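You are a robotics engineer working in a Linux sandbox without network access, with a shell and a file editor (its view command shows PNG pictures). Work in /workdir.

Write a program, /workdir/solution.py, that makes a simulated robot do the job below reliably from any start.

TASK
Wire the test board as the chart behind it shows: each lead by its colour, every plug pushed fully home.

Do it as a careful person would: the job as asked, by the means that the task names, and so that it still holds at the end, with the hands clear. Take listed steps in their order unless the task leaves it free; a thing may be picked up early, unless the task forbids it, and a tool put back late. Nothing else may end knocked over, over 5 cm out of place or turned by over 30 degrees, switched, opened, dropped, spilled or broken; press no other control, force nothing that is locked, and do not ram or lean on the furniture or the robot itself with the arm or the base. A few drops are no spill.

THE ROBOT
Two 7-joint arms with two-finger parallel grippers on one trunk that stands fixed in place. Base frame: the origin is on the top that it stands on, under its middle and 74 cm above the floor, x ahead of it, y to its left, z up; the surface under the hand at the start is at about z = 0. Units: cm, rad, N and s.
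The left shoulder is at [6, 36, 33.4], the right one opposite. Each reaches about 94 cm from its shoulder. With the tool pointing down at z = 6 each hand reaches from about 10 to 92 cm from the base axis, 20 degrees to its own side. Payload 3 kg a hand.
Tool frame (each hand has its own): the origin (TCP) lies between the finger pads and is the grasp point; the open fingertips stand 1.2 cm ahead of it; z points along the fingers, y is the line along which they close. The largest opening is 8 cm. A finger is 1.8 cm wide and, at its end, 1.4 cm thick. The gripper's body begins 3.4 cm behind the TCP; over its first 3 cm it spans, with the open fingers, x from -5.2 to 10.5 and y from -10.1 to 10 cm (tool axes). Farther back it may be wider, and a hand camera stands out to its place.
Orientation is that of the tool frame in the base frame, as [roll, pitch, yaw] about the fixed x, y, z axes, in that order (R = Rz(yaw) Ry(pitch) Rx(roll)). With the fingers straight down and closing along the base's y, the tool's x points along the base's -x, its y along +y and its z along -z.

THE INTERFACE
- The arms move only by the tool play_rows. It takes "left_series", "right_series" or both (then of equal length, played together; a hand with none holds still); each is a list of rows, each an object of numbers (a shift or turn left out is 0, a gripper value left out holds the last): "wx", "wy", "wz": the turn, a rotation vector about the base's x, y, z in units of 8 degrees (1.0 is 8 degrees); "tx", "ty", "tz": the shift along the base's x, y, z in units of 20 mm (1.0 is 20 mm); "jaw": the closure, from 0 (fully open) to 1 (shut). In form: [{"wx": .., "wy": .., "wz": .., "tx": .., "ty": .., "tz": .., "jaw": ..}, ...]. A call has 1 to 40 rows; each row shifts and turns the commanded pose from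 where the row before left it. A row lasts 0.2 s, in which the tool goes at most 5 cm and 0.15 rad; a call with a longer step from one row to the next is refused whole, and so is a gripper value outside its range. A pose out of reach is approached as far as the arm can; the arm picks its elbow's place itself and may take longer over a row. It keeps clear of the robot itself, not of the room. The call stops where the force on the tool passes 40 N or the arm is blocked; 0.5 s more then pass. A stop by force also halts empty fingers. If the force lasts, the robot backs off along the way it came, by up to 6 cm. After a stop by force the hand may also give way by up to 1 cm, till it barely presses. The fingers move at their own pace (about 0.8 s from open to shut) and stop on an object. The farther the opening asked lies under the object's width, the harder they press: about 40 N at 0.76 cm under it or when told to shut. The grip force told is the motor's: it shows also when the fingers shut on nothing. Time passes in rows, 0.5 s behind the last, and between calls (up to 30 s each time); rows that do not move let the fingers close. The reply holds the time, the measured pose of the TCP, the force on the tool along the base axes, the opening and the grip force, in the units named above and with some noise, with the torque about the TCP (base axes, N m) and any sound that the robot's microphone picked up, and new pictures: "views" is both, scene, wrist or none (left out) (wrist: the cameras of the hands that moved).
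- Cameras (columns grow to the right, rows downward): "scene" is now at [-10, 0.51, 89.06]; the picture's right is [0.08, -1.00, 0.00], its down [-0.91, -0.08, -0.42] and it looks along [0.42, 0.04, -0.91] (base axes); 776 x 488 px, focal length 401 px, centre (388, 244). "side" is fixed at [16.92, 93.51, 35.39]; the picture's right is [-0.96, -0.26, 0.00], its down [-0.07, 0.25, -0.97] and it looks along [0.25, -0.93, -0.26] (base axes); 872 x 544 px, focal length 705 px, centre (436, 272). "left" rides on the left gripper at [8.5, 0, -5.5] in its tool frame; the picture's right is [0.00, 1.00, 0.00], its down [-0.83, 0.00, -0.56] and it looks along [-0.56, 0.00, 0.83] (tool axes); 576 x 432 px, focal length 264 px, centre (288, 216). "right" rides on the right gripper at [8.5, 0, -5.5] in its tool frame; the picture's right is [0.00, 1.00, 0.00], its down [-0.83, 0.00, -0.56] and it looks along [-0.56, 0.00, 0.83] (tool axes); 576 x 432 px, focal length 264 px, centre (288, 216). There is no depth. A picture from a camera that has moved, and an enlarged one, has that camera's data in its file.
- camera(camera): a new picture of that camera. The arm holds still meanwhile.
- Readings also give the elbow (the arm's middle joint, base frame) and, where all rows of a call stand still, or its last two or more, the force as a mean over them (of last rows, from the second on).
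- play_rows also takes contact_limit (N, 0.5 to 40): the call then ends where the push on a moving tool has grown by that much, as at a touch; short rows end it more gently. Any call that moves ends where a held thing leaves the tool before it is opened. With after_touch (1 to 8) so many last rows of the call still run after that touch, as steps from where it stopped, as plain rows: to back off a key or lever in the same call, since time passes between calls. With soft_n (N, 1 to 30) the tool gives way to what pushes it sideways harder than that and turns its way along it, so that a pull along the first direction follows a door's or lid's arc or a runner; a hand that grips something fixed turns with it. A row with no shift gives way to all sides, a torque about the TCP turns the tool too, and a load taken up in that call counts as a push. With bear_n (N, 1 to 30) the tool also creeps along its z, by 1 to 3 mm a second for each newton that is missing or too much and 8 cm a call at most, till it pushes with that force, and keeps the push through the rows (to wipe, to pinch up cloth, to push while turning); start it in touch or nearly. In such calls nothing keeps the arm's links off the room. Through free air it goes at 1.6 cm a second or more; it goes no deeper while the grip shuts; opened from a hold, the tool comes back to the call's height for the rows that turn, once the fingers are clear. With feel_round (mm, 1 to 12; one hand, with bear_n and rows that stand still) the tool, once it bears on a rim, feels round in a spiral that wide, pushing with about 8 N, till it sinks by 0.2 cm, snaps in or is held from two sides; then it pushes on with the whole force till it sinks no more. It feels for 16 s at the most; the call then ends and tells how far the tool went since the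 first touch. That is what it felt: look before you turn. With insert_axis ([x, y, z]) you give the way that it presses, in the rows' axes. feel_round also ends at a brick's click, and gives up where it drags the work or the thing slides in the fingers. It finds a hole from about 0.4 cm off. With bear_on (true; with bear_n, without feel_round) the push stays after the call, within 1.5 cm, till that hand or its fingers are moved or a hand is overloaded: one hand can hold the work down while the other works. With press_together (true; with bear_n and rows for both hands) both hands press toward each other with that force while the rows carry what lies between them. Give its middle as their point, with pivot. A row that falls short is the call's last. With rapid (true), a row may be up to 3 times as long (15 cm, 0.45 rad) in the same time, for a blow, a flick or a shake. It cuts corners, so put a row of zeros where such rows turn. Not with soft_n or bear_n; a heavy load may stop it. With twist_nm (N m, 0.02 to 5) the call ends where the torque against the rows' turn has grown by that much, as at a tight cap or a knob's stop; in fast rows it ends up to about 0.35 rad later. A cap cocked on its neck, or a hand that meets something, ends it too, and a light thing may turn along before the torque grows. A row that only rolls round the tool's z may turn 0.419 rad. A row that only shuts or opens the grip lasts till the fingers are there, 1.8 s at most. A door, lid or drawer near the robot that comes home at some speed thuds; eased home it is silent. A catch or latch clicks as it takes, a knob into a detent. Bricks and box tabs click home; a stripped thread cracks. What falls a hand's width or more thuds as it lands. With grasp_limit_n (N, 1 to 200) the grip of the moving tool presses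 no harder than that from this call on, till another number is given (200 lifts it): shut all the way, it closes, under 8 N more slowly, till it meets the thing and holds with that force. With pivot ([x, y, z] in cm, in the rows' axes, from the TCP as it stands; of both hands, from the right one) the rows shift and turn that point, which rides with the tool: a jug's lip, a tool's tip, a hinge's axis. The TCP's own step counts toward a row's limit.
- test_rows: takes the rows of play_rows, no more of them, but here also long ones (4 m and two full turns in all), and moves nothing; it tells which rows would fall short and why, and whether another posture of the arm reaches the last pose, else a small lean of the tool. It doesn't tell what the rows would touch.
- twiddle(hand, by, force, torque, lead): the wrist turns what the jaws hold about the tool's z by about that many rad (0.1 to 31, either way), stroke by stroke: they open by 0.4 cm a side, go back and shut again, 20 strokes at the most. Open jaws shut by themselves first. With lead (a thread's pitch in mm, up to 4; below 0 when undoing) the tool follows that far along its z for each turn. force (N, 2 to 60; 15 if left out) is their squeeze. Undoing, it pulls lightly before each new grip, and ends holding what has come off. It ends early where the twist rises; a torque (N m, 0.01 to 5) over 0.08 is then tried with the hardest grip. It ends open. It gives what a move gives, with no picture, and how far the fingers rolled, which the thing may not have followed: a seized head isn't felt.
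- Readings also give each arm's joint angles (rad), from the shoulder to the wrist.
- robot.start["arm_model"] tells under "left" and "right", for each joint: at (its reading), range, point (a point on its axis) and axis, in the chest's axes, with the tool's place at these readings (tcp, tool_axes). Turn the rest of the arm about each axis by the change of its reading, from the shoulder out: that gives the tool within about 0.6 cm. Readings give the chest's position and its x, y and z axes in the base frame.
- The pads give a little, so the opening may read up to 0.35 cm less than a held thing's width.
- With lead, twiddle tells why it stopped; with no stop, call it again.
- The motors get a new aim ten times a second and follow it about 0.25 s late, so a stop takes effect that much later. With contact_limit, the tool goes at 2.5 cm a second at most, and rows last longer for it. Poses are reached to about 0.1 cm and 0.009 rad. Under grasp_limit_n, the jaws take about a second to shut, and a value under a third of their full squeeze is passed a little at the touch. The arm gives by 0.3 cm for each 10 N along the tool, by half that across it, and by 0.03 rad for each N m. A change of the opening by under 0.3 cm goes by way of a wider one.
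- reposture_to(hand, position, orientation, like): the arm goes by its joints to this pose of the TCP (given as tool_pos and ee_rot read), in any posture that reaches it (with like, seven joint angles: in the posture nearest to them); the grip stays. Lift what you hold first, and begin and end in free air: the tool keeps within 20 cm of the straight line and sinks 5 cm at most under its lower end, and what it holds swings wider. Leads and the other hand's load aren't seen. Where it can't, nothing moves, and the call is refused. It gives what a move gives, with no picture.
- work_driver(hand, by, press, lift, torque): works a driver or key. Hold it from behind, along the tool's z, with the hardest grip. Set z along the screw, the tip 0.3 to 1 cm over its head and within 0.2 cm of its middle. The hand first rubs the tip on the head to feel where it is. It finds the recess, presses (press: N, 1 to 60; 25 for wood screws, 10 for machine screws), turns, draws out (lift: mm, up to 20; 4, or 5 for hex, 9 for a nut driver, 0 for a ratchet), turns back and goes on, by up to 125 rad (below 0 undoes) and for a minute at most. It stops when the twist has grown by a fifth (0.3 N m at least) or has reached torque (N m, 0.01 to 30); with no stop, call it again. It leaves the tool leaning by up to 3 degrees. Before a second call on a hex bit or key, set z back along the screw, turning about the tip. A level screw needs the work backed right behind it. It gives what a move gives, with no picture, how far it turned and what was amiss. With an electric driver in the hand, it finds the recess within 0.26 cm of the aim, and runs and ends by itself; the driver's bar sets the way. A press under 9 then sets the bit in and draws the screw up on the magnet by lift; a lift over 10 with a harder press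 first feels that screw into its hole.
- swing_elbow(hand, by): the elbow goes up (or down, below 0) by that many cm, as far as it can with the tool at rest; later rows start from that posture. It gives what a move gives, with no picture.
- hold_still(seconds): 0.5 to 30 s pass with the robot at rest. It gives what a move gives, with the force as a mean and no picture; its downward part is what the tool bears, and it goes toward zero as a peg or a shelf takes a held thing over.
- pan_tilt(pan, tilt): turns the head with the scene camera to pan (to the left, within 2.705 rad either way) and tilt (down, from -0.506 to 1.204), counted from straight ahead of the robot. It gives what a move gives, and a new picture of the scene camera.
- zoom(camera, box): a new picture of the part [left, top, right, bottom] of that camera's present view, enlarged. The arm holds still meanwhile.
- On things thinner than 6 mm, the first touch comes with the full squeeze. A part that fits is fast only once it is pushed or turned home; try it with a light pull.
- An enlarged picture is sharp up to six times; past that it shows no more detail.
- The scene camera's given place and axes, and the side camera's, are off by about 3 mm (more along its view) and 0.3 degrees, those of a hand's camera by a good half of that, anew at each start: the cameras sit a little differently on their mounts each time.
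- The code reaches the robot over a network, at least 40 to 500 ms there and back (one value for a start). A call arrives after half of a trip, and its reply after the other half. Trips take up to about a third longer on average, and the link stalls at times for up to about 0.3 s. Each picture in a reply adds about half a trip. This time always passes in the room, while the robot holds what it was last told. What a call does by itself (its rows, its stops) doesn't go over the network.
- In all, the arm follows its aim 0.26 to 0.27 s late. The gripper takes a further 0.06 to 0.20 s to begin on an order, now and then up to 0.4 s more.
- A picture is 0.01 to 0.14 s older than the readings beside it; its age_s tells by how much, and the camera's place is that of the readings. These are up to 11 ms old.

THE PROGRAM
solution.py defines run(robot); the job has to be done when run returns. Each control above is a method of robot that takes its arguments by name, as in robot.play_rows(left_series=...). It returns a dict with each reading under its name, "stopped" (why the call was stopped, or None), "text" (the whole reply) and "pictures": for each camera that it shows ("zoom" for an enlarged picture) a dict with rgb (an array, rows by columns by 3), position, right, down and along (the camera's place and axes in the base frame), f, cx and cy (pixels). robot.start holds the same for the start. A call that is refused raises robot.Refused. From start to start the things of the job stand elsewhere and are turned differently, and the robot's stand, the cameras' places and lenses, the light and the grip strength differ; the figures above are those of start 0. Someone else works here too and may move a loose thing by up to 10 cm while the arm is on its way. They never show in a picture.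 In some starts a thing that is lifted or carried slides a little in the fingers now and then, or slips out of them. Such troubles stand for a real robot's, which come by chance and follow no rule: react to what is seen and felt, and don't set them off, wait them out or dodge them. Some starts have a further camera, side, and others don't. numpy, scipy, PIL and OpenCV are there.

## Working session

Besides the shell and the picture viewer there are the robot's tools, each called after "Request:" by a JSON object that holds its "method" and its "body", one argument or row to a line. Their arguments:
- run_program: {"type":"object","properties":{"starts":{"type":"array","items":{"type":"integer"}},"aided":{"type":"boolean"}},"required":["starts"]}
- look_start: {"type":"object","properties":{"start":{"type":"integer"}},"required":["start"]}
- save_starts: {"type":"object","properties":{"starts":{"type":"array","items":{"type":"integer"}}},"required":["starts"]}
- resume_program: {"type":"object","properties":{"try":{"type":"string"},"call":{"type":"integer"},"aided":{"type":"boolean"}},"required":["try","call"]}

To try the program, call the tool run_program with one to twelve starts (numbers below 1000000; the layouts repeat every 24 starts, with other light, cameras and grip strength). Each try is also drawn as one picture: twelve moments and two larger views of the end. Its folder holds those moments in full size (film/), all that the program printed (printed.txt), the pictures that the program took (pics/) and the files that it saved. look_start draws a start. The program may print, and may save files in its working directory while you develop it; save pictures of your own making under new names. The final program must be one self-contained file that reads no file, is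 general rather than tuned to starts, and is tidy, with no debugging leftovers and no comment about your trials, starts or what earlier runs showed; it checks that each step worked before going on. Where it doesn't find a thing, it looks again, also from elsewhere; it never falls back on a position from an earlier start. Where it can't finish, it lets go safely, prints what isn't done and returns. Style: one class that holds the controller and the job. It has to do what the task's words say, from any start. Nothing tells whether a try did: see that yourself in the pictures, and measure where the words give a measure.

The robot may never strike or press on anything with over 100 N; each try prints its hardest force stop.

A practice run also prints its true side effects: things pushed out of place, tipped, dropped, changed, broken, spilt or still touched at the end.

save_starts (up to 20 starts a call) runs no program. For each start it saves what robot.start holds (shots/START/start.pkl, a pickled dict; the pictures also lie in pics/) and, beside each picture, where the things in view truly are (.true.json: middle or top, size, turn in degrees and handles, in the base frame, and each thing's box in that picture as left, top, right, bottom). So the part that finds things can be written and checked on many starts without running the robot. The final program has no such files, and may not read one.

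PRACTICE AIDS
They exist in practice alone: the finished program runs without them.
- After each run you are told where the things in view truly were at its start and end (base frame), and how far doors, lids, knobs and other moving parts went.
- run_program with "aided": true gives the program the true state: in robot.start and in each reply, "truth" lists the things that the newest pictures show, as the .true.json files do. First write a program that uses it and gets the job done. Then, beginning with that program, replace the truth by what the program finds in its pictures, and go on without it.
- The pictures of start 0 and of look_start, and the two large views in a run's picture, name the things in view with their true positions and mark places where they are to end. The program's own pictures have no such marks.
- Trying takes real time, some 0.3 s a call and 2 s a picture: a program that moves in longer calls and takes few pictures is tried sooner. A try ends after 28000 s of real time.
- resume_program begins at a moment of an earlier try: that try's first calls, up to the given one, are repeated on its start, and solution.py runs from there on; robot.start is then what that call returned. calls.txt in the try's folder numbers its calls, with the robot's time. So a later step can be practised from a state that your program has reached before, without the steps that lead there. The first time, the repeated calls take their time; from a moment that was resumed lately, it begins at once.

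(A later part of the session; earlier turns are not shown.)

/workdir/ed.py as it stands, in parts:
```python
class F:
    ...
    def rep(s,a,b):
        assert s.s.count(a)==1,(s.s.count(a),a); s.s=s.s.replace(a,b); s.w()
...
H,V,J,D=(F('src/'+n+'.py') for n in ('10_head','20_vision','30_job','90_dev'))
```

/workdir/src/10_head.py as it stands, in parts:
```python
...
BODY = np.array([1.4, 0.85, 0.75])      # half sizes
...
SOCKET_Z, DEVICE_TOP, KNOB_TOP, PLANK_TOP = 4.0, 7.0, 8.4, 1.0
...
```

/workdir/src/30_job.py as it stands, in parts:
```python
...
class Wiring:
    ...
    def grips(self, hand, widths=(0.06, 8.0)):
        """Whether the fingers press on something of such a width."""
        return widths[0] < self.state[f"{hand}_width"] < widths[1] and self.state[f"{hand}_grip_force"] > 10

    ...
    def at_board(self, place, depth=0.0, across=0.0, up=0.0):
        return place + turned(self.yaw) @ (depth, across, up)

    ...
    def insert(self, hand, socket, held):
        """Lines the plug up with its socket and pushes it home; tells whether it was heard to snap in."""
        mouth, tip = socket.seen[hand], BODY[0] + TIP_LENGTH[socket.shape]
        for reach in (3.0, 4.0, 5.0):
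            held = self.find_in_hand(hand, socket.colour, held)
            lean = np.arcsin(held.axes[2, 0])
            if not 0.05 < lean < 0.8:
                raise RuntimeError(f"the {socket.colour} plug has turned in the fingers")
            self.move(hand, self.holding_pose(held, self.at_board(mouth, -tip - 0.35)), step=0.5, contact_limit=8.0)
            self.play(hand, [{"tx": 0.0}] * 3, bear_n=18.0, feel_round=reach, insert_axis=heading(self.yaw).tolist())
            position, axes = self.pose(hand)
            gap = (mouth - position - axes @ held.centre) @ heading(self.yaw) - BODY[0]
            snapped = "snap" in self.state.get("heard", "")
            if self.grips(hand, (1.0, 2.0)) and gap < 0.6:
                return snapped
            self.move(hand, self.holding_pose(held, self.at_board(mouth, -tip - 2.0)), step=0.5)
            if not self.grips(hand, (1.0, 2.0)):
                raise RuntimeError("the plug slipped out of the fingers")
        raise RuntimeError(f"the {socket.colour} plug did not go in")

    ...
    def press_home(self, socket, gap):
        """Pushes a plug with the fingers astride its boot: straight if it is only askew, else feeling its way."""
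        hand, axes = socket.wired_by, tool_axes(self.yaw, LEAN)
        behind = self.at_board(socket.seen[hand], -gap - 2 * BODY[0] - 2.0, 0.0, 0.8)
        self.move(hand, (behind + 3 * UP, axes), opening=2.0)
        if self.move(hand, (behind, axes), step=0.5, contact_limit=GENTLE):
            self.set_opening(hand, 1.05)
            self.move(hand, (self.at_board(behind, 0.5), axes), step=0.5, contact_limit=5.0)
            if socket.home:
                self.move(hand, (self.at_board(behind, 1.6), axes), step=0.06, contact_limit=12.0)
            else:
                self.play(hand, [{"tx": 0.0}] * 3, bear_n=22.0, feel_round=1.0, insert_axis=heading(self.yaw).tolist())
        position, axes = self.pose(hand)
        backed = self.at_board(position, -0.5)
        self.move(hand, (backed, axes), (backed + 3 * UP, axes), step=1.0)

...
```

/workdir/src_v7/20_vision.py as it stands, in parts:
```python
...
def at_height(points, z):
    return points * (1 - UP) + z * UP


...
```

Request:
{"method": "run_program", "body": {
  "starts": [170,173,174,172,152,153,154,155]
}}

```text
start 170: the program ran to its end; ended at 1341 s after 526 calls; force stops 0; side effects: none; picture: runs/035_start170/film.png
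truly, at the start (base frame, cm): green lead middle [20.6, 1.3, 0.3]; green plug middle [27.7, 10.8, 0.8], turned -63.0 degrees; green plug middle [32.5, 1.6, 0.8], turned -63.0 degrees; yellow lead middle [20.8, -13.3, 0.3]; yellow plug middle [31.4, -7.9, 0.8], turned -89.0 degrees; yellow plug middle [31.6, -18.3, 0.8], turned -89.0 degrees; blue lead middle [26.1, 17.1, 0.3]; blue plug middle [34.3, 25.2, 0.8], turned -67.0 degrees; blue plug middle [38.4, 15.6, 0.8], turned -67.0 degrees; white lead middle [30.4, 4.2, 0.4]; white plug middle [40.7, 10.3, 0.8], turned -88.0 degrees; white plug middle [41.2, -0.1, 0.8], turned -88.0 degrees; red lead middle [28.0, -29.1, 0.3]; red plug middle [39.5, -31.2, 0.8], turned -127.0 degrees; red plug middle [33.3, -39.5, 0.8], turned -127.0 degrees; wiring chart middle [63.7, 5.6, 13.3], turned -91.0 degrees
truly, at the end (base frame, cm): green lead middle [33.6, 19.9, 2.0]; green plug middle [43.7, 28.0, 4.0], turned -90.0 degrees; green plug middle [43.7, 11.6, 3.9], turned -90.0 degrees; yellow lead middle [33.7, -0.6, 2.1]; yellow plug middle [43.7, 8.3, 4.1], turned -90.0 degrees; yellow plug middle [43.7, -9.5, 4.0], turned -90.0 degrees; blue lead middle [33.5, 13.0, 1.9]; blue plug middle [43.7, 19.5, 4.0], turned -90.0 degrees; blue plug middle [43.7, 5.0, 4.0], turned -90.0 degrees; white lead middle [34.1, -8.4, 2.0]; white plug middle [43.7, 1.6, 4.0], turned -88.0 degrees; white plug middle [43.7, -18.0, 4.1], turned -90.0 degrees; red lead middle [35.1, -14.1, 1.8]; red plug middle [43.5, -1.6, 3.9], turned -90.0 degrees; red plug middle [43.6, -26.5, 4.0], turned -90.0 degrees
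calls 526 time 1341.1 wired 10

start 173: the program ran to its end; ended at 828 s after 320 calls; force stops 0; side effects: none; picture: runs/035_start173/film.png
truly, at the start (base frame, cm): green lead middle [19.9, 16.8, 0.3]; green plug middle [31.4, 19.7, 0.8], turned -102.0 degrees; green plug middle [29.2, 9.5, 0.8], turned -102.0 degrees; yellow lead middle [23.4, -11.1, 0.3]; yellow plug middle [35.0, -13.7, 0.8], turned -129.0 degrees; yellow plug middle [28.5, -21.8, 0.8], turned -129.0 degrees; blue lead middle [30.1, 39.7, 0.3]; blue plug middle [41.4, 43.1, 0.8], turned -99.0 degrees; blue plug middle [39.8, 32.8, 0.8], turned -99.0 degrees; white lead middle [23.4, 4.6, 0.3]; white plug middle [35.5, 3.8, 0.8], turned -122.0 degrees; white plug middle [30.0, -5.0, 0.8], turned -122.0 degrees; red lead middle [30.9, -30.1, 0.3]; red plug middle [42.1, -26.5, 0.8], turned -99.0 degrees; red plug middle [40.5, -36.8, 0.8], turned -99.0 degrees; wiring chart middle [61.9, -1.4, 13.3], turned -88.0 degrees
truly, at the end (base frame, cm): green lead middle [33.7, 19.8, 1.9]; green plug middle [43.7, 28.0, 4.0], turned -90.0 degrees; green plug middle [43.7, 11.6, 4.0], turned -90.0 degrees; yellow lead middle [33.7, -0.6, 2.1]; yellow plug middle [43.7, 8.3, 4.0], turned -90.0 degrees; yellow plug middle [43.7, -9.5, 4.0], turned -90.0 degrees; blue lead middle [33.5, 12.3, 2.0]; blue plug middle [43.7, 19.5, 4.0], turned -90.0 degrees; blue plug middle [43.7, 5.0, 4.0], turned -89.0 degrees; white lead middle [34.1, -8.3, 1.9]; white plug middle [43.7, 1.8, 4.0], turned -91.0 degrees; white plug middle [43.7, -18.0, 4.0], turned -90.0 degrees; red lead middle [34.9, -13.9, 2.6]; red plug middle [43.5, -1.6, 4.1], turned -90.0 degrees; red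 plug middle [43.6, -26.5, 4.0], turned -90.0 degrees
calls 320 time 828.2 wired 10

start 174: the program ran to its end; ended at 1086 s after 427 calls; force stops 0; side effects: none; picture: runs/035_start174/film.png
truly, at the start (base frame, cm): green lead middle [18.8, 12.1, 0.4]; green plug middle [30.2, 11.3, 0.8], turned -120.0 degrees; green plug middle [25.9, 2.3, 0.8], turned -121.0 degrees; yellow lead middle [25.6, 0.5, 0.4]; yellow plug middle [37.4, 0.6, 0.8], turned -112.0 degrees; yellow plug middle [33.0, -8.8, 0.8], turned -115.0 degrees; blue lead middle [29.1, 25.4, 0.3]; blue plug middle [40.3, 29.5, 0.8], turned -96.0 degrees; blue plug middle [39.2, 19.1, 0.8], turned -96.0 degrees; white lead middle [24.5, 2.0, 0.3]; white plug middle [34.5, 9.5, 0.8], turned -78.0 degrees; white plug middle [35.7, -3.4, 0.8], turned -93.0 degrees; red lead middle [29.0, -20.0, 0.3]; red plug middle [40.5, -22.3, 0.8], turned -128.0 degrees; red plug middle [34.1, -30.5, 0.8], turned -128.0 degrees; wiring chart middle [62.2, -2.9, 13.3], turned -93.0 degrees
truly, at the end (base frame, cm): green lead middle [33.7, 19.9, 1.9]; green plug middle [43.7, 28.0, 4.0], turned -90.0 degrees; green plug middle [43.7, 11.7, 4.0], turned -91.0 degrees; yellow lead middle [33.8, -0.5, 1.8]; yellow plug middle [43.7, 8.3, 4.0], turned -91.0 degrees; yellow plug middle [43.7, -9.5, 4.0], turned -90.0 degrees; blue lead middle [33.5, 12.2, 2.0]; blue plug middle [43.7, 19.5, 4.0], turned -90.0 degrees; blue plug middle [43.7, 5.0, 4.0], turned -90.0 degrees; white lead middle [34.1, -8.2, 1.9]; white plug middle [43.7, 1.7, 4.0], turned -89.0 degrees; white plug middle [43.7, -18.0, 4.1], turned -91.0 degrees; red lead middle [34.9, -14.1, 2.5]; red plug middle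 [43.6, -1.6, 4.0], turned -90.0 degrees; red plug middle [43.6, -26.5, 4.0], turned -90.0 degrees
calls 427 time 1085.6 wired 10

start 172: the program ran to its end; ended at 881 s after 386 calls; force stops 0; side effects: none; picture: runs/035_start172/film.png
truly, at the start (base frame, cm): green lead middle [22.3, 12.6, 0.3]; green plug middle [31.0, 20.7, 0.8], turned -73.0 degrees; green plug middle [34.0, 10.7, 0.8], turned -73.0 degrees; yellow lead middle [30.7, -14.3, 0.3]; yellow plug middle [42.0, -10.6, 0.8], turned -98.0 degrees; yellow plug middle [40.6, -20.9, 0.8], turned -98.0 degrees; blue lead middle [26.5, 32.1, 0.3]; blue plug middle [35.9, 39.4, 0.8], turned -78.0 degrees; blue plug middle [38.1, 29.2, 0.8], turned -78.0 degrees; white lead middle [29.0, 4.5, 0.3]; white plug middle [41.0, 9.6, 0.8], turned -110.0 degrees; white plug middle [37.6, -0.2, 0.8], turned -110.0 degrees; red lead middle [22.8, -30.3, 0.3]; red plug middle [31.7, -22.7, 0.8], turned -76.0 degrees; red plug middle [34.2, -32.8, 0.8], turned -76.0 degrees; wiring chart middle [63.0, 2.9, 13.3], turned -91.0 degrees
truly, at the end (base frame, cm): green lead middle [33.6, 20.0, 1.9]; green plug middle [43.7, 28.0, 4.0], turned -90.0 degrees; green plug middle [43.7, 11.7, 4.0], turned -92.0 degrees; yellow lead middle [33.8, -0.7, 2.0]; yellow plug middle [43.7, 8.3, 4.0], turned -90.0 degrees; yellow plug middle [43.7, -9.5, 4.1], turned -90.0 degrees; blue lead middle [33.5, 12.1, 2.0]; blue plug middle [43.7, 19.5, 4.0], turned -90.0 degrees; blue plug middle [43.7, 4.9, 4.0], turned -88.0 degrees; white lead middle [34.5, -10.1, 2.0]; white plug middle [43.7, 1.8, 4.0], turned -92.0 degrees; white plug middle [43.7, -18.0, 4.0], turned -90.0 degrees;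 red lead middle [34.9, -14.1, 2.5]; red plug middle [43.6, -1.6, 4.0], turned -90.0 degrees; red plug middle [43.6, -26.5, 4.0], turned -90.0 degrees
calls 386 time 881.3 wired 10

start 152: the program ran to its end; ended at 979 s after 402 calls; force stops 0; side effects: none; picture: runs/035_start152/film.png
truly, at the start (base frame, cm): green lead middle [23.8, 16.1, 0.4]; green plug middle [33.9, 22.4, 0.8], turned -83.0 degrees; green plug middle [35.0, 12.1, 0.8], turned -84.0 degrees; yellow lead middle [27.7, -22.0, 0.4]; yellow plug middle [33.7, -11.8, 0.8], turned -56.0 degrees; yellow plug middle [39.6, -20.5, 0.8], turned -57.0 degrees; blue lead middle [28.8, 20.3, 0.3]; blue plug middle [36.3, 29.6, 0.8], turned -65.0 degrees; blue plug middle [40.7, 20.2, 0.8], turned -65.0 degrees; white lead middle [30.4, -8.1, 0.3]; white plug middle [40.9, -2.7, 0.8], turned -89.0 degrees; white plug middle [41.2, -13.1, 0.8], turned -87.0 degrees; red lead middle [26.6, -31.6, 0.4]; red plug middle [38.2, -29.1, 0.8], turned -105.0 degrees; red plug middle [35.5, -39.2, 0.8], turned -105.0 degrees; wiring chart middle [63.6, 3.2, 13.3], turned -89.0 degrees
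truly, at the end (base frame, cm): green lead middle [33.6, 19.8, 2.2]; green plug middle [43.7, 28.0, 4.1], turned -90.0 degrees; green plug middle [43.7, 11.6, 4.0], turned -91.0 degrees; yellow lead middle [33.7, -0.8, 2.1]; yellow plug middle [43.7, 8.3, 4.0], turned -90.0 degrees; yellow plug middle [43.7, -9.5, 4.0], turned -90.0 degrees; blue lead middle [33.5, 12.3, 1.9]; blue plug middle [43.7, 19.5, 4.0], turned -90.0 degrees; blue plug middle [43.7, 5.0, 4.0], turned -89.0 degrees; white lead middle [34.1, -8.0, 1.9]; white plug middle [43.7, 1.8, 4.0], turned -92.0 degrees; white plug middle [43.7, -18.0, 4.0], turned -90.0 degrees; red lead middle [35.0, -14.0, 2.4]; red plug middle [43.6, -1.6, 4.0], turned -90.0 degrees; red plug middle [43.6, -26.5, 4.0], turned -90.0 degrees
calls 402 time 978.8 wired 10

start 153: the program ran to its end; ended at 1031 s after 446 calls; force stops 0; side effects: none; picture: runs/035_start153/film.png
truly, at the start (base frame, cm): green lead middle [29.7, 32.1, 0.5]; green plug middle [40.9, 30.3, 0.8], turned -130.0 degrees; green plug middle [35.6, 21.2, 0.8], turned -124.0 degrees; yellow lead middle [16.7, -1.7, 0.3]; yellow plug middle [27.8, 2.7, 0.8], turned -94.0 degrees; yellow plug middle [27.0, -7.6, 0.8], turned -94.0 degrees; blue lead middle [30.6, 37.4, 0.3]; blue plug middle [35.6, 48.2, 0.8], turned -51.0 degrees; blue plug middle [42.1, 40.1, 0.8], turned -51.0 degrees; white lead middle [30.5, 10.5, 0.3]; white plug middle [41.7, 14.6, 0.8], turned -96.0 degrees; white plug middle [40.6, 4.2, 0.8], turned -96.0 degrees; red lead middle [31.1, -26.3, 0.3]; red plug middle [38.4, -17.2, 0.8], turned -65.0 degrees; red plug middle [42.8, -26.6, 0.8], turned -65.0 degrees; wiring chart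 middle [61.9, 8.6, 13.3], turned -89.0 degrees
truly, at the end (base frame, cm): green lead middle [33.6, 29.8, 2.2]; green plug middle [43.7, 38.0, 4.1], turned -90.0 degrees; green plug middle [43.7, 21.6, 4.0], turned -90.0 degrees; yellow lead middle [33.7, 9.3, 1.9]; yellow plug middle [43.7, 18.3, 4.0], turned -88.0 degrees; yellow plug middle [43.7, 0.5, 4.0], turned -90.0 degrees; blue lead middle [33.5, 22.3, 2.0]; blue plug middle [43.7, 29.5, 4.1], turned -90.0 degrees; blue plug middle [43.7, 15.0, 4.0], turned -90.0 degrees; white lead middle [34.1, 2.0, 1.9]; white plug middle [43.7, 11.7, 4.0], turned -88.0 degrees; white plug middle [43.7, -8.0, 4.0], turned -90.0 degrees; red lead middle [35.1, -4.0, 1.8]; red plug middle [43.5, 8.4, 3.9], turned -90.0 degrees; red plug middle [43.6, -16.5, 4.0], turned -90.0 degrees
calls 446 time 1031.4 wired 10

start 154: the program ran to its end; ended at 852 s after 380 calls; force stops 0; side effects: none; picture: runs/035_start154/film.png
truly, at the start (base frame, cm): green lead middle [29.2, 19.2, 0.3]; green plug middle [41.0, 20.5, 0.8], turned -110.0 degrees; green plug middle [37.4, 10.7, 0.8], turned -110.0 degrees; yellow lead middle [30.0, -13.0, 0.3]; yellow plug middle [41.1, -8.7, 0.8], turned -95.0 degrees; yellow plug middle [40.3, -19.1, 0.8], turned -95.0 degrees; blue lead middle [25.5, 36.2, 0.3]; blue plug middle [37.3, 38.0, 0.8], turned -107.0 degrees; blue plug middle [34.2, 28.0, 0.8], turned -107.0 degrees; white lead middle [22.3, 2.0, 0.3]; white plug middle [34.0, 4.1, 0.8], turned -106.0 degrees; white plug middle [31.2, -5.9, 0.8], turned -106.0 degrees; red lead middle [20.8, -21.2, 0.4]; red plug middle [31.4, -16.1, 0.8], turned -90.0 degrees; red plug middle [31.2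, -26.6, 0.8], turned -91.0 degrees; wiring chart middle [63.2, 2.7, 13.3], turned -93.0 degrees
truly, at the end (base frame, cm): green lead middle [33.6, 20.0, 1.9]; green plug middle [43.7, 28.0, 4.0], turned -90.0 degrees; green plug middle [43.7, 11.7, 4.0], turned -93.0 degrees; yellow lead middle [33.8, -0.5, 2.0]; yellow plug middle [43.7, 8.3, 4.0], turned -90.0 degrees; yellow plug middle [43.7, -9.5, 4.0], turned -90.0 degrees; blue lead middle [33.4, 12.4, 2.0]; blue plug middle [43.7, 19.5, 4.1], turned -90.0 degrees; blue plug middle [43.7, 5.1, 4.0], turned -92.0 degrees; white lead middle [34.0, -8.0, 2.0]; white plug middle [43.7, 1.7, 4.0], turned -91.0 degrees; white plug middle [43.7, -18.0, 4.1], turned -91.0 degrees; red lead middle [34.9, -14.1, 2.5]; red plug middle [43.6, -1.6, 4.0], turned -90.0 degrees; red plug middle [43.6, -26.5, 4.0], turned -90.0 degrees
calls 380 time 852.3 wired 10

start 155: the program ran to its end; ended at 853 s after 365 calls; force stops 0; side effects: none; picture: runs/035_start155/film.png
truly, at the start (base frame, cm): green lead middle [29.5, 20.3, 0.3]; green plug middle [41.3, 21.5, 0.8], turned -111.0 degrees; green plug middle [37.7, 11.7, 0.8], turned -111.0 degrees; yellow lead middle [16.6, -7.8, 0.3]; yellow plug middle [26.2, -0.7, 0.8], turned -80.0 degrees; yellow plug middle [28.0, -11.0, 0.8], turned -80.0 degrees; blue lead middle [31.8, 40.4, 0.3]; blue plug middle [43.1, 43.9, 0.8], turned -99.0 degrees; blue plug middle [41.5, 33.6, 0.8], turned -99.0 degrees; white lead middle [28.2, -1.8, 0.3]; white plug middle [38.2, 1.2, 0.8], turned -86.0 degrees; white plug middle [38.9, -9.1, 0.8], turned -86.0 degrees; red lead middle [29.4, -21.9, 0.3]; red plug middle [40.1, -17.1, 0.8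], turned -92.0 degrees; red plug middle [39.7, -27.5, 0.8], turned -92.0 degrees; wiring chart middle [63.5, 0.0, 13.3], turned -92.0 degrees
truly, at the end (base frame, cm): green lead middle [33.6, 19.9, 1.9]; green plug middle [43.7, 28.0, 4.0], turned -89.0 degrees; green plug middle [43.7, 11.7, 4.0], turned -92.0 degrees; yellow lead middle [33.7, -0.6, 2.1]; yellow plug middle [43.8, 8.3, 4.0], turned -90.0 degrees; yellow plug middle [43.7, -9.5, 4.0], turned -90.0 degrees; blue lead middle [33.5, 12.2, 2.0]; blue plug middle [43.7, 19.5, 4.0], turned -90.0 degrees; blue plug middle [43.7, 5.0, 4.0], turned -89.0 degrees; white lead middle [34.3, -6.6, 2.1]; white plug middle [43.7, 1.7, 4.0], turned -91.0 degrees; white plug middle [43.7, -18.0, 4.1], turned -89.0 degrees; red lead middle [35.0, -14.1, 2.3]; red plug middle [43.6, -1.6, 4.0], turned -90.0 degrees; red plug middle [43.6, -26.5, 4.0], turned -90.0 degrees
calls 365 time 852.9 wired 10
```

```bash
cd /workdir; for d in runs/035_*; do echo "== $d"; sed -n '/> check/,$p' $d/log.txt | grep -v "fit\|set_opening\|reposture" | sed 's/seat_of {gap=//; s/ skew=/,/; s/}//; s/^\[[0-9]*\] *//' | cut -c1-110 | tr '\n' '|' ; echo; done
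```

```text
== runs/035_start152
> check ()|-0.010,0.021|0.028,-0.010|-0.064,0.003|-0.021,0.017|-0.015,0.008|-0.042,-0.001|-0.173,0.009|-0.017,0.011|-0.086,-0.005|0.017,0.040|end 978.8 ['r', 'r', 'r', 'l', 'r', 'l', 'l', 'l', 'l', 'l']|
== runs/035_start153
> check ()|-0.016,0.009|-0.008,0.049|> press_home ({colour=red across=-3.49 home=True -0.008)|play_rows left [41.06, 8.39, 4.35] [-2.5, -0.5, 0.2] 1.05 the force on the tool changed by as much as was aske|0.071,-0.003|-0.073,0.001|-0.055,-0.013|-0.088,0.004|-0.062,0.010|-0.103,0.001|0.038,0.058|> press_home ({colour=yellow across=6.47 home=True 0.038)|play_rows right [41.08, 18.13, 4.72] [-2.0, 1.8, 0.6] 1.12 the force on the tool changed by as much as was ask|0.026,0.056|> press_home ({colour=yellow across=6.47 home=True 0.026)|play_rows right [41.07, 18.21, 4.71] [-1.5, 0.2, -0.7] 1.08 the force on the tool changed by as much as was as|0.007,0.043|0.070,0.059|> press_home ({colour=white across=-0.132 home=True 0.070)|play_rows right [41.07, 11.67, 4.84] [-2.3, -0.1, 1.0] 1.05 the force on the tool changed by as much as was as|0.041,0.034|-0.035,-0.001|0.007,0.009|0.060,0.004|-0.041,-0.004|-0.048,-0.008|-0.122,-0.005|-0.041,-0.004|-0.067,-0.003|-0.001,0.042|0.010,0.034|-0.073,-0.004|end 1031.4 ['r', 'r', 'r', 'r', 'l', 'r', 'l', 'l', 'r', 'l']|
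== runs/035_start154
> check ()|-0.033,0.002|-0.087,-0.000|-0.049,-0.001|-0.063,0.001|-0.054,-0.005|-0.120,0.003|-0.100,0.007|0.044,-0.045|0.075,-0.028|0.002,-0.012|end 852.3 ['r', 'r', 'r', 'l', 'r', 'r', 'l', 'l', 'l', 'l']|
== runs/035_start155
> check ()|-0.035,0.004|-0.050,-0.008|-0.042,-0.002|0.016,0.000|-0.044,0.016|-0.033,0.001|-0.043,0.018|-0.069,-0.001|-0.016,-0.040|0.024,0.058|> press_home ({colour=blue across=3.16 home=True 0.024)|play_rows right [41.09, 4.96, 4.9] [-2.1, -0.2, -0.3] 1.03 the force on the tool changed by as much as was ask|-0.030,0.018|-0.074,-0.001|-0.038,-0.002|-0.024,-0.004|0.004,-0.003|-0.006,0.011|-0.039,-0.005|-0.020,0.027|-0.058,0.004|-0.003,-0.041|-0.041,0.023|end 852.9 ['r', 'r', 'r', 'l', 'r', 'l', 'l', 'l', 'l', 'l']|
== runs/035_start170
> check ()|0.022,-0.068|> press_home ({colour=green across=9.78 home=True 0.022)|play_rows left [40.1, 11.52, 4.59] [0.0, 0.8, 0.7] 1.06 the force on the tool changed by as much as was asked;|play_rows left [41.09, 11.49, 4.51] [-2.6, 0.4, 0.3] 1.06 the force on the tool changed by as much as was aske|0.045,-0.001|-0.059,0.003|0.028,0.054|> press_home ({colour=red across=-3.42 home=True 0.028)|play_rows left [41.06, -1.62, 4.58] [-1.0, 0.4, -0.1] 1.0 the force on the tool changed by as much as was aske|0.046,-0.003|-0.019,0.002|-0.076,-0.005|-0.055,-0.007|-0.065,0.008|-0.054,-0.005|0.072,0.057|> press_home ({colour=blue across=3.14 home=True 0.072)|play_rows right [40.05, 5.08, 5.21] [-0.4, 0.5, 0.5] 1.05 the force on the tool changed by as much as was aske|0.008,0.002|0.045,0.029|0.079,-0.000|-0.050,0.002|0.079,-0.003|-0.061,0.001|-0.070,-0.001|-0.069,-0.013|-0.057,-0.002|-0.027,-0.003|0.011,0.001|0.011,0.030|end 1341.1 ['r', 'r', 'l', 'l', 'r', 'r', 'l', 'l', 'l', 'l']|
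== runs/035_start172
> check ()|-0.058,-0.009|0.021,-0.035|-0.046,0.002|-0.034,-0.002|-0.042,-0.013|0.026,-0.010|-0.015,-0.004|-0.065,-0.002|-0.018,-0.043|0.053,0.031|end 881.3 ['r', 'r', 'r', 'l', 'r', 'l', 'l', 'l', 'l', 'l']|
== runs/035_start173
> check ()|-0.023,0.005|0.028,-0.018|-0.119,0.007|-0.069,0.004|-0.025,0.001|-0.059,-0.000|-0.062,0.011|-0.036,-0.000|-0.079,-0.007|-0.033,0.025|end 828.2 ['r', 'r', 'r', 'l', 'r', 'l', 'l', 'l', 'l', 'l']|
== runs/035_start174
> check ()|-0.013,-0.017|-0.039,-0.003|-0.011,0.002|-0.044,-0.002|-0.032,-0.007|-0.088,-0.003|-0.051,0.003|-0.059,-0.023|-0.070,0.003|0.002,0.055|> press_home ({colour=white across=-0.132 home=True 0.002)|play_rows right [41.08, 1.66, 4.9] [-2.1, -0.1, 0.1] 1.01 the force on the tool changed by as much as was aske|-0.006,0.011|-0.016,-0.010|-0.067,-0.001|-0.019,0.001|-0.011,-0.003|-0.079,-0.008|-0.084,-0.006|-0.045,-0.002|-0.070,-0.026|-0.059,0.003|-0.012,0.007|end 1085.6 ['r', 'r', 'r', 'l', 'r', 'r', 'l', 'l', 'l', 'l']|
```

```bash
cd /workdir && cat > /tmp/e.py <<'E'
from ed import *
J.rep('''            if self.grips(hand, (1.0, 2.0)) and gap < 0.6:
                return snapped
''','''            if self.grips(hand, (1.0, 2.0)) and gap < 0.6:
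                # The plug is midway between the fingers: any offset that the camera sees is its own.
                socket.middle = at_height(self.at_board(mouth, 0.0, -held.centre[1]), SOCKET_Z)
                return snapped
''')
J.rep('''behind = self.at_board(socket.seen[hand], -gap - 2 * BODY[0] - 2.0, 0.0, 0.8)''','''behind = self.at_board(socket.middle, -gap - 2 * BODY[0] - 2.0, 0.0, 0.95)''')
J.rep('''(self.at_board(behind, 1.6), axes), step=0.06''','''(self.at_board(behind, 1.9), axes), step=0.06''')
E
PYTHONPATH=. python /tmp/e.py && ./build.sh && awk 'length>120' src/10_head.py src/20_vision.py src/30_job.py; cat > chk.sh <<'E'
#!/bin/sh
for d in "$@"; do echo "== $d $(grep -c '\] !' $d/log.txt) setbacks"; sed -n '/> check/,$p' $d/log.txt | grep -v "fit\|set_opening\|reposture" | sed 's/seat_of {gap=//; s/ skew=/,/; s/}//; s/^\[[0-9]*\] *//; s/the force on the tool.*//; s/play_rows//; s/ across.*//' | cut -c1-110 | awk -F, '/^-?0\.[0-9]*,-?0\.[0-9]*$/ && $1<0.08 && $2<0.035 && $2>-0.035 && !p {printf "."; next} {p=($0 ~ /\[/); printf " %s ", $0}'; echo; done
E
chmod +x chk.sh; ./chk.sh runs/035_start170
```

```text
== runs/035_start170 0 setbacks
 > check ()  0.022,-0.068  > press_home ({colour=green   left [40.1, 11.52, 4.59] [0.0, 0.8, 0.7] 1.06    left [41.09, 11.49, 4.51] [-2.6, 0.4, 0.3] 1.06   0.045,-0.001 . 0.028,0.054  > press_home ({colour=red   left [41.06, -1.62, 4.58] [-1.0, 0.4, -0.1] 1.0   0.046,-0.003 ..... 0.072,0.057  > press_home ({colour=blue   right [40.05, 5.08, 5.21] [-0.4, 0.5, 0.5] 1.05   0.008,0.002 ........... end 1341.1 ['r', 'r', 'l', 'l', 'r', 'r', 'l', 'l', 'l', 'l'] 
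```

Request:
{"method": "run_program", "body": {
  "starts": [194,177,156,157,158,159,160,161]
}}

```text
start 194: the program ran to its end; ended at 1179 s after 543 calls; force stops 0; side effects: none; picture: runs/036_start194/film.png
truly, at the start (base frame, cm): green lead middle [20.6, 1.3, 0.3]; green plug middle [27.7, 10.8, 0.8], turned -63.0 degrees; green plug middle [32.5, 1.6, 0.8], turned -63.0 degrees; yellow lead middle [20.8, -13.3, 0.3]; yellow plug middle [31.4, -7.9, 0.8], turned -89.0 degrees; yellow plug middle [31.6, -18.3, 0.8], turned -89.0 degrees; blue lead middle [26.1, 17.1, 0.3]; blue plug middle [34.3, 25.2, 0.8], turned -67.0 degrees; blue plug middle [38.4, 15.6, 0.8], turned -67.0 degrees; white lead middle [30.4, 4.3, 0.4]; white plug middle [40.7, 10.3, 0.8], turned -87.0 degrees; white plug middle [41.2, -0.1, 0.8], turned -87.0 degrees; red lead middle [28.0, -29.1, 0.3]; red plug middle [39.5, -31.2, 0.8], turned -127.0 degrees; red plug middle [33.3, -39.5, 0.8], turned -127.0 degrees; wiring chart middle [63.7, 5.6, 13.3], turned -91.0 degrees
truly, at the end (base frame, cm): green lead middle [33.6, 19.6, 2.2]; green plug middle [43.7, 28.0, 4.1], turned -90.0 degrees; green plug middle [43.7, 11.6, 4.0], turned -90.0 degrees; yellow lead middle [33.8, -0.5, 1.8]; yellow plug middle [43.7, 8.3, 4.0], turned -90.0 degrees; yellow plug middle [43.8, -9.5, 4.0], turned -90.0 degrees; blue lead middle [33.5, 13.0, 2.0]; blue plug middle [43.7, 19.5, 4.0], turned -90.0 degrees; blue plug middle [43.7, 5.0, 4.0], turned -90.0 degrees; white lead middle [34.0, -8.2, 2.3]; white plug middle [43.7, 1.7, 4.0], turned -90.0 degrees; white plug middle [43.7, -18.0, 4.1], turned -90.0 degrees; red lead middle [35.1, -14.1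, 1.8]; red plug middle [43.6, -1.6, 4.0], turned -90.0 degrees; red plug middle [43.6, -26.5, 4.0], turned -90.0 degrees
calls 543 time 1179.4 wired 10

start 177: the program ran to its end; ended at 1105 s after 476 calls; force stops 0; side effects: none; picture: runs/036_start177/film.png
truly, at the start (base frame, cm): green lead middle [29.7, 32.1, 0.5]; green plug middle [41.0, 30.3, 0.8], turned -130.0 degrees; green plug middle [35.6, 21.2, 0.8], turned -124.0 degrees; yellow lead middle [16.7, -1.7, 0.3]; yellow plug middle [27.8, 2.7, 0.8], turned -94.0 degrees; yellow plug middle [27.0, -7.6, 0.8], turned -94.0 degrees; blue lead middle [30.6, 37.4, 0.3]; blue plug middle [35.6, 48.2, 0.8], turned -51.0 degrees; blue plug middle [42.1, 40.1, 0.8], turned -51.0 degrees; white lead middle [30.5, 10.4, 0.3]; white plug middle [41.7, 14.6, 0.8], turned -96.0 degrees; white plug middle [40.6, 4.2, 0.8], turned -96.0 degrees; red lead middle [31.1, -26.3, 0.3]; red plug middle [38.4, -17.2, 0.8], turned -65.0 degrees; red plug middle [42.8, -26.6, 0.8], turned -65.0 degrees; wiring chart middle [61.9, 8.6, 13.3], turned -89.0 degrees
truly, at the end (base frame, cm): green lead middle [33.6, 29.8, 2.1]; green plug middle [43.7, 38.0, 4.0], turned -90.0 degrees; green plug middle [43.7, 21.6, 4.0], turned -90.0 degrees; yellow lead middle [33.8, 9.5, 1.8]; yellow plug middle [43.7, 18.3, 3.9], turned -90.0 degrees; yellow plug middle [43.7, 0.5, 4.0], turned -90.0 degrees; blue lead middle [33.5, 22.2, 2.0]; blue plug middle [43.7, 29.5, 4.0], turned -90.0 degrees; blue plug middle [43.7, 15.0, 4.0], turned -90.0 degrees; white lead middle [34.1, 2.0, 1.8]; white plug middle [43.7, 11.7, 4.0], turned -90.0 degrees; white plug middle [43.7, -8.0, 4.0], turned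 -90.0 degrees; red lead middle [35.0, -4.1, 2.0]; red plug middle [43.6, 8.3, 4.0], turned -88.0 degrees; red plug middle [43.6, -16.5, 4.1], turned -90.0 degrees
Trying again: the green plug did not go in.
calls 476 time 1105.2 wired 10

start 156: the program ran to its end; ended at 830 s after 355 calls; force stops 0; side effects: none; picture: runs/036_start156/film.png
truly, at the start (base frame, cm): green lead middle [25.0, 9.2, 0.3]; green plug middle [36.5, 12.1, 0.8], turned -102.0 degrees; green plug middle [34.4, 1.9, 0.8], turned -102.0 degrees; yellow lead middle [23.4, -15.4, 0.4]; yellow plug middle [33.4, -8.8, 0.8], turned -82.0 degrees; yellow plug middle [34.7, -19.2, 0.8], turned -83.0 degrees; blue lead middle [35.4, 43.4, 0.3]; blue plug middle [47.1, 41.6, 0.8], turned -125.0 degrees; blue plug middle [41.2, 33.1, 0.8], turned -125.0 degrees; white lead middle [25.3, -6.6, 0.3]; white plug middle [36.3, -2.2, 0.8], turned -94.0 degrees; white plug middle [35.5, -12.6, 0.8], turned -94.0 degrees; red lead middle [23.6, -37.8, 0.3]; red plug middle [32.5, -30.2, 0.8], turned -76.0 degrees; red plug middle [35.1, -40.3, 0.8], turned -76.0 degrees; wiring chart middle [63.1, -3.5, 13.3], turned -88.0 degrees
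truly, at the end (base frame, cm): green lead middle [33.6, 19.9, 1.9]; green plug middle [43.7, 28.0, 4.0], turned -90.0 degrees; green plug middle [43.7, 11.7, 4.0], turned -91.0 degrees; yellow lead middle [33.8, -0.7, 1.9]; yellow plug middle [43.8, 8.3, 4.0], turned -90.0 degrees; yellow plug middle [43.7, -9.5, 4.0], turned -90.0 degrees; blue lead middle [33.5, 12.3, 2.1]; blue plug middle [43.7, 19.5, 4.0], turned -90.0 degrees; blue plug middle [43.7, 5.0, 4.1], turned -91.0 degrees; white lead middle [34.1, -8.1, 1.9]; white plug middle [43.7, 1.7, 4.0], turned -89.0 degrees; white plug middle [43.7, -18.0, 4.1], turned -90.0 degrees; red lead middle [34.9, -14.0, 2.5]; red plug middle [43.6, -1.6, 4.0], turned -90.0 degrees; red plug middle [43.6, -26.5, 4.0], turned -90.0 degrees
calls 355 time 829.5 wired 10

start 157: the program ran to its end; ended at 1089 s after 441 calls; force stops 0; side effects: none; picture: runs/036_start157/film.png
truly, at the start (base frame, cm): green lead middle [19.6, 2.7, 0.4]; green plug middle [27.5, 11.6, 0.8], turned -67.0 degrees; green plug middle [31.5, 2.0, 0.8], turned -68.0 degrees; yellow lead middle [23.8, -21.5, 0.3]; yellow plug middle [30.6, -11.7, 0.8], turned -61.0 degrees; yellow plug middle [35.7, -20.8, 0.8], turned -61.0 degrees; blue lead middle [28.3, 22.1, 0.3]; blue plug middle [39.9, 24.7, 0.8], turned -103.0 degrees; blue plug middle [37.5, 14.5, 0.8], turned -103.0 degrees; white lead middle [29.5, -0.9, 0.3]; white plug middle [40.7, 3.2, 0.8], turned -96.0 degrees; white plug middle [39.6, -7.1, 0.8], turned -96.0 degrees; red lead middle [31.3, -23.1, 0.7]; red plug middle [42.3, -25.3, 0.8], turned -125.0 degrees; red plug middle [36.4, -33.8, 0.8], turned -125.0 degrees; wiring chart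 middle [63.0, 2.5, 13.3], turned -92.0 degrees
truly, at the end (base frame, cm): green lead middle [33.6, 19.9, 2.0]; green plug middle [43.7, 28.0, 4.0], turned -90.0 degrees; green plug middle [43.7, 11.6, 4.0], turned -90.0 degrees; yellow lead middle [33.7, -0.6, 2.1]; yellow plug middle [43.7, 8.3, 4.0], turned -90.0 degrees; yellow plug middle [43.7, -9.5, 4.0], turned -90.0 degrees; blue lead middle [33.5, 12.1, 1.9]; blue plug middle [43.7, 19.5, 4.0], turned -90.0 degrees; blue plug middle [43.7, 5.0, 4.0], turned -90.0 degrees; white lead middle [34.1, -7.9, 1.9]; white plug middle [43.7, 1.8, 4.0], turned -92.0 degrees; white plug middle [43.7, -18.0, 4.0], turned -91.0 degrees; red lead middle [35.0, -13.8, 2.8]; red plug middle [43.6, -1.6, 4.0], turned -90.0 degrees; red plug middle [43.6, -26.5, 4.0], turned -90.0 degrees
calls 441 time 1089.1 wired 10

start 158: the program ran to its end; ended at 1143 s after 426 calls; force stops 0; side effects: none; picture: runs/036_start158/film.png
truly, at the start (base frame, cm): green lead middle [23.2, 24.3, 0.4]; green plug middle [35.0, 23.1, 0.8], turned -121.0 degrees; green plug middle [29.7, 14.5, 0.8], turned -121.0 degrees; yellow lead middle [17.2, -13.7, 0.4]; yellow plug middle [28.0, -8.8, 0.8], turned -91.0 degrees; yellow plug middle [27.8, -19.2, 0.8], turned -92.0 degrees; blue lead middle [25.3, 35.2, 0.4]; blue plug middle [36.2, 40.1, 0.8], turned -92.0 degrees; blue plug middle [35.8, 29.7, 0.8], turned -94.0 degrees; white lead middle [22.4, -0.2, 0.3]; white plug middle [30.4, 8.5, 0.8], turned -69.0 degrees; white plug middle [34.2, -1.2, 0.8], turned -69.0 degrees; red lead middle [21.1, -17.9, 0.3]; red plug middle [32.3, -14.6, 0.8], turned -99.0 degrees; red plug middle [30.7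, -24.8, 0.8], turned -99.0 degrees; wiring chart middle [62.1, 10.5, 13.3], turned -88.0 degrees
truly, at the end (base frame, cm): green lead middle [33.6, 20.1, 2.1]; green plug middle [43.7, 28.0, 4.0], turned -90.0 degrees; green plug middle [43.7, 11.7, 4.0], turned -92.0 degrees; yellow lead middle [33.8, -0.5, 1.9]; yellow plug middle [43.7, 8.3, 4.0], turned -90.0 degrees; yellow plug middle [43.7, -9.5, 4.0], turned -90.0 degrees; blue lead middle [33.5, 12.4, 1.9]; blue plug middle [43.7, 19.5, 4.0], turned -90.0 degrees; blue plug middle [43.7, 5.0, 4.0], turned -90.0 degrees; white lead middle [34.0, -8.1, 2.2]; white plug middle [43.7, 1.7, 4.1], turned -90.0 degrees; white plug middle [43.7, -18.0, 4.1], turned -90.0 degrees; red lead middle [34.9, -14.1, 2.3]; red plug middle [43.5, -1.6, 4.0], turned -90.0 degrees; red plug middle [43.6, -26.5, 4.0], turned -90.0 degrees
Trying again: the right arm has too little room to carry the green plug.
The right arm keeps its posture: it found no way there; nothing moved
calls 425 time 1142.7 wired 10

start 159: the program ran to its end; ended at 1044 s after 440 calls; force stops 0; side effects: none; picture: runs/036_start159/film.png
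truly, at the start (base frame, cm): green lead middle [17.5, 13.0, 0.5]; green plug middle [27.8, 20.1, 0.8], turned -77.0 degrees; green plug middle [28.2, 9.6, 1.0], turned -78.0 degrees; yellow lead middle [15.8, 1.4, 0.5]; yellow plug middle [27.2, 1.0, 0.8], turned -119.0 degrees; yellow plug middle [23.1, -8.6, 0.8], turned -120.0 degrees; blue lead middle [25.9, 33.8, 0.3]; blue plug middle [37.8, 34.6, 0.8], turned -112.0 degrees; blue plug middle [33.9, 24.9, 0.8], turned -112.0 degrees; white lead middle [23.5, 4.2, 0.3]; white plug middle [35.2, 4.0, 0.8], turned -118.0 degrees; white plug middle [30.7, -5.3, 0.8], turned -117.0 degrees; red lead middle [29.4, -17.0, 0.3]; red plug middle [40.9, -15.0, 0.8], turned -106.0 degrees; red plug middle [37.9, -25.0, 0.8], turned -106.0 degrees; wiring chart middle [63.5, 5.3, 13.3], turned -88.0 degrees
truly, at the end (base frame, cm): green lead middle [33.6, 19.7, 2.2]; green plug middle [43.7, 28.0, 4.1], turned -90.0 degrees; green plug middle [43.7, 11.6, 4.0], turned -90.0 degrees; yellow lead middle [33.8, -0.6, 1.8]; yellow plug middle [43.7, 8.3, 3.9], turned -90.0 degrees; yellow plug middle [43.7, -9.5, 4.0], turned -90.0 degrees; blue lead middle [33.5, 12.3, 1.9]; blue plug middle [43.7, 19.5, 4.0], turned -90.0 degrees; blue plug middle [43.7, 5.0, 4.0], turned -90.0 degrees; white lead middle [34.1, -8.2, 1.8]; white plug middle [43.7, 1.7, 4.0], turned -90.0 degrees; white plug middle [43.7, -18.0, 4.0], turned -90.0 degrees; red lead middle [35.0, -14.1, 2.4]; red plug middle [43.6, -1.6, 4.0], turned -90.0 degrees; red plug middle [43.6, -26.5, 4.0], turned -90.0 degrees
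calls 440 time 1044.1 wired 10

start 160: the program ran to its end; ended at 1089 s after 453 calls; force stops 0; side effects: none; picture: runs/036_start160/film.png
truly, at the start (base frame, cm): green lead middle [17.0, 6.8, 0.3]; green plug middle [27.5, 12.3, 0.8], turned -88.0 degrees; green plug middle [27.8, 1.9, 0.8], turned -88.0 degrees; yellow lead middle [18.1, -14.0, 0.4]; yellow plug middle [28.4, -9.0, 0.8], turned -88.0 degrees; yellow plug middle [29.2, -19.3, 0.8], turned -93.0 degrees; blue lead middle [24.9, 32.0, 0.3]; blue plug middle [36.4, 34.9, 0.8], turned -102.0 degrees; blue plug middle [34.3, 24.7, 0.8], turned -102.0 degrees; white lead middle [26.9, -2.2, 0.4]; white plug middle [35.4, 5.3, 0.8], turned -71.0 degrees; white plug middle [38.9, -4.5, 0.8], turned -71.0 degrees; red lead middle [19.1, -17.8, 0.3]; red plug middle [30.1, -13.8, 0.8], turned -95.0 degrees; red plug middle [29.0, -24.1, 0.8], turned -97.0 degrees; wiring chart middle [62.1, -1.4, 13.3], turned -89.0 degrees
truly, at the end (base frame, cm): green lead middle [33.6, 19.9, 2.1]; green plug middle [43.7, 28.0, 4.0], turned -90.0 degrees; green plug middle [43.7, 11.6, 4.0], turned -90.0 degrees; yellow lead middle [33.7, -0.5, 2.1]; yellow plug middle [43.7, 8.3, 4.0], turned -90.0 degrees; yellow plug middle [43.7, -9.5, 4.0], turned -90.0 degrees; blue lead middle [33.5, 12.2, 1.9]; blue plug middle [43.7, 19.5, 4.0], turned -90.0 degrees; blue plug middle [43.7, 5.0, 4.0], turned -90.0 degrees; white lead middle [34.1, -7.6, 2.0]; white plug middle [43.7, 1.7, 4.0], turned -90.0 degrees; white plug middle [43.7, -18.0, 4.1], turned -90.0 degrees; red lead middle [35.0, -14.2, 2.0]; red plug middle [43.6, -1.6, 4.0], turned -88.0 degrees; red plug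 middle [43.6, -26.5, 4.0], turned -90.0 degrees
calls 453 time 1089.0 wired 10

start 161: the program ran to its end; ended at 931 s after 428 calls; force stops 0; side effects: none; picture: runs/036_start161/film.png
truly, at the start (base frame, cm): green lead middle [27.9, 9.4, 0.3]; green plug middle [39.2, 13.0, 0.8], turned -98.0 degrees; green plug middle [37.7, 2.7, 0.8], turned -98.0 degrees; yellow lead middle [26.8, -29.7, 0.3]; yellow plug middle [35.3, -21.4, 0.8], turned -72.0 degrees; yellow plug middle [38.6, -31.2, 0.8], turned -72.0 degrees; blue lead middle [14.9, 15.8, 0.3]; blue plug middle [26.1, 19.6, 0.8], turned -97.0 degrees; blue plug middle [24.8, 9.3, 0.8], turned -97.0 degrees; white lead middle [23.1, -9.5, 0.3]; white plug middle [33.5, -3.8, 0.8], turned -87.0 degrees; white plug middle [34.0, -14.2, 0.8], turned -87.0 degrees; red lead middle [35.9, -50.9, 0.3]; red plug middle [42.2, -41.0, 0.8], turned -59.0 degrees; red plug middle [47.6, -49.9, 0.8], turned -59.0 degrees; wiring chart middle [62.5, -5.1, 13.3], turned -88.0 degrees
truly, at the end (base frame, cm): green lead middle [33.7, 9.8, 1.9]; green plug middle [43.7, 18.0, 4.0], turned -90.0 degrees; green plug middle [43.7, 1.6, 4.0], turned -90.0 degrees; yellow lead middle [33.8, -10.6, 1.9]; yellow plug middle [43.7, -1.7, 4.0], turned -90.0 degrees; yellow plug middle [43.7, -19.5, 4.0], turned -90.0 degrees; blue lead middle [33.5, 2.3, 1.9]; blue plug middle [43.8, 9.5, 4.0], turned -90.0 degrees; blue plug middle [43.7, -5.0, 4.0], turned -90.0 degrees; white lead middle [34.0, -18.1, 2.1]; white plug middle [43.7, -8.3, 4.0], turned -90.0 degrees; white plug middle [43.7, -28.0, 4.1], turned -90.0 degrees; red lead middle [34.9, -24.0, 2.5]; red plug middle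 [43.5, -11.6, 4.0], turned -90.0 degrees; red plug middle [43.6, -36.5, 4.1], turned -90.0 degrees
calls 428 time 931.2 wired 10
```

```bash
cd /workdir; ./chk.sh runs/036_*
```

```text
== runs/036_start156 0 setbacks
 > check () .......... end 829.5 ['r', 'r', 'l', 'l', 'l', 'l', 'l', 'l', 'l', 'l'] 
== runs/036_start157 0 setbacks
 > check () . -0.027,-0.039 ...... 0.027,-0.056  > press_home ({colour=green   right [41.08, 11.65, 4.91] [-1.4, 0.3, 0.6] 1.07   0.041,0.007  0.104,0.065  > press_home ({colour=blue   right [41.07, 5.05, 4.96] [-2.1, -0.2, -0.4] 1.11   0.022,0.004 . -0.014,-0.043 ........ end 1089.1 ['r', 'r', 'r', 'l', 'r', 'l', 'l', 'l', 'l', 'l'] 
== runs/036_start158 1 setbacks
 > check () . 0.013,0.076  > press_home ({colour=red   left [41.04, -1.52, 4.86] [-1.2, 0.5, 0.1] 1.03   -0.001,0.010 ...... 0.111,-0.069  > press_home ({colour=blue   right [41.08, 4.95, 4.92] [-2.1, -0.7, 0.8] 1.0   0.006,0.006 ........... end 1142.7 ['r', 'r', 'r', 'l', 'r', 'r', 'l', 'l', 'l', 'l'] 
== runs/036_start159 0 setbacks
 > check () . 0.093,0.050  > press_home ({colour=yellow   left [41.06, 8.3, 4.82] [-1.4, -0.4, 0.6] 1.03   0.051,0.001  0.072,0.054  > press_home ({colour=white   left [41.09, 1.63, 4.92] [-1.6, -0.1, -0.4] 1.06   0.033,0.004 ................. end 1044.1 ['r', 'r', 'l', 'l', 'r', 'l', 'l', 'l', 'l', 'l'] 
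== runs/036_start160 0 setbacks
 > check ()  -0.017,-0.054  > press_home ({colour=green   left [41.08, 11.58, 4.92] [-1.9, 0.4, 0.7] 1.06   -0.022,0.005 ....... 0.069,0.050  > press_home ({colour=blue   right [41.09, 5.13, 4.85] [-2.2, -0.5, 2.1] 1.09   -0.006,0.000 ... -0.042,0.035 ....... end 1089.0 ['r', 'r', 'l', 'l', 'r', 'r', 'l', 'l', 'l', 'l'] 
== runs/036_start161 0 setbacks
 > check ()  0.069,-0.075  > press_home ({colour=green   left [41.08, 1.49, 4.86] [-1.3, 0.1, 0.1] 1.02   -0.011,-0.001 ..... 0.081,-0.044 ...... 0.054,-0.047  > press_home ({colour=blue   right [41.07, -5.01, 4.85] [-2.1, 0.2, 0.3] 1.03   0.050,0.002 ....... plugs r(42,-41,29) r(47,-50,28) w(24,-17,-63)  > wire wR(24,-17) l -8.0 sk0.00 ln0.21 bk0.35 sl1.5 cl0.30 g0.0  measure [ 44.67 -28.01   4.  ]   left [42.95, -28.04, 5.2] [-0.7, 0.4, 0.4] 1.6 it sank and bears again, or is held from two sides; the comm s  plugs r(42,-41,29) r(47,-50,28)  > shift rR(47,-50) r 5.5 ->(37,-50) sk0.00 ln0.21 bk0.35 sl1.5 cl0.55 g0.5   right [37.51, -49.93, 2.01] [-0.5, -0.8, 0.1] 1.58   plugs r(41,-41,-1) r(37,-50,-2)  right hand would fall short: row 6, 7, 8, 9 (row 6: joint 4 at its end (1 is at the shoulder); short by 0.5 cm  > wire rL(41,-41) r 2.1 sk0.00 ln0.31 bk0.35 sl1.5 cl0.30 g1.2 lo  measure [ 45.42 -11.42   3.77]  right hand would fall short: row 7, 9 (row 7: joint 4 at its end (1 is at the shoulder); short by 14.2 cm and    right [43.82, -11.59, 5.05] [-1.0, -0.9, 1.0] 1.61 it sank and bears again, or is held from two sides; the co  plugs r(33,-38,-66)  > wire rR(33,-38) l -4.1 sk0.00 ln0.21 bk0.35 sl1.5 cl0.30 g0.1  left hand would fall short: row 4 (row 4: the arm is stretched; short by 2.1 cm and 0.0 rad; no clear posture   left hand would fall short: row 4 (row 4: the arm is stretched; short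 by 0.6 cm and 0.0 rad; no clear posture   measure [ 44.6  -36.55   4.05]   left [42.87, -36.53, 4.92] [-3.8, 2.6, 1.1] 1.62 it sank and bears again, or is held from two sides; the comm  > check () .......... end 931.2 ['r', 'r', 'l', 'l', 'r', 'l', 'r', 'l', 'l', 'l'] 
== runs/036_start177 1 setbacks
 > check () .. 0.013,0.042 .... 0.032,0.061  > press_home ({colour=yellow   right [41.05, 18.35, 4.79] [-2.1, -0.3, -0.8] 1.02   0.087,-0.004  0.055,0.064  > press_home ({colour=white   right [41.11, 11.79, 4.92] [-2.6, -0.6, 0.5] 1.04   0.024,-0.000 ... 0.002,0.041 ....... end 1105.2 ['l', 'r', 'r', 'r', 'l', 'r', 'l', 'l', 'r', 'l'] 
== runs/036_start194 0 setbacks
 > check () . 0.097,0.006  0.001,0.052  > press_home ({colour=red   left [41.07, -1.56, 4.85] [-2.2, 1.2, -0.3] 1.03   0.030,0.001 ...... 0.038,0.058  > press_home ({colour=white   right [41.08, 1.85, 4.9] [-1.2, -0.6, 0.2] 1.11   0.010,-0.001 . 0.103,0.003 ........ end 1179.4 ['r', 'r', 'l', 'l', 'r', 'r', 'l', 'l', 'l', 'l'] 
```

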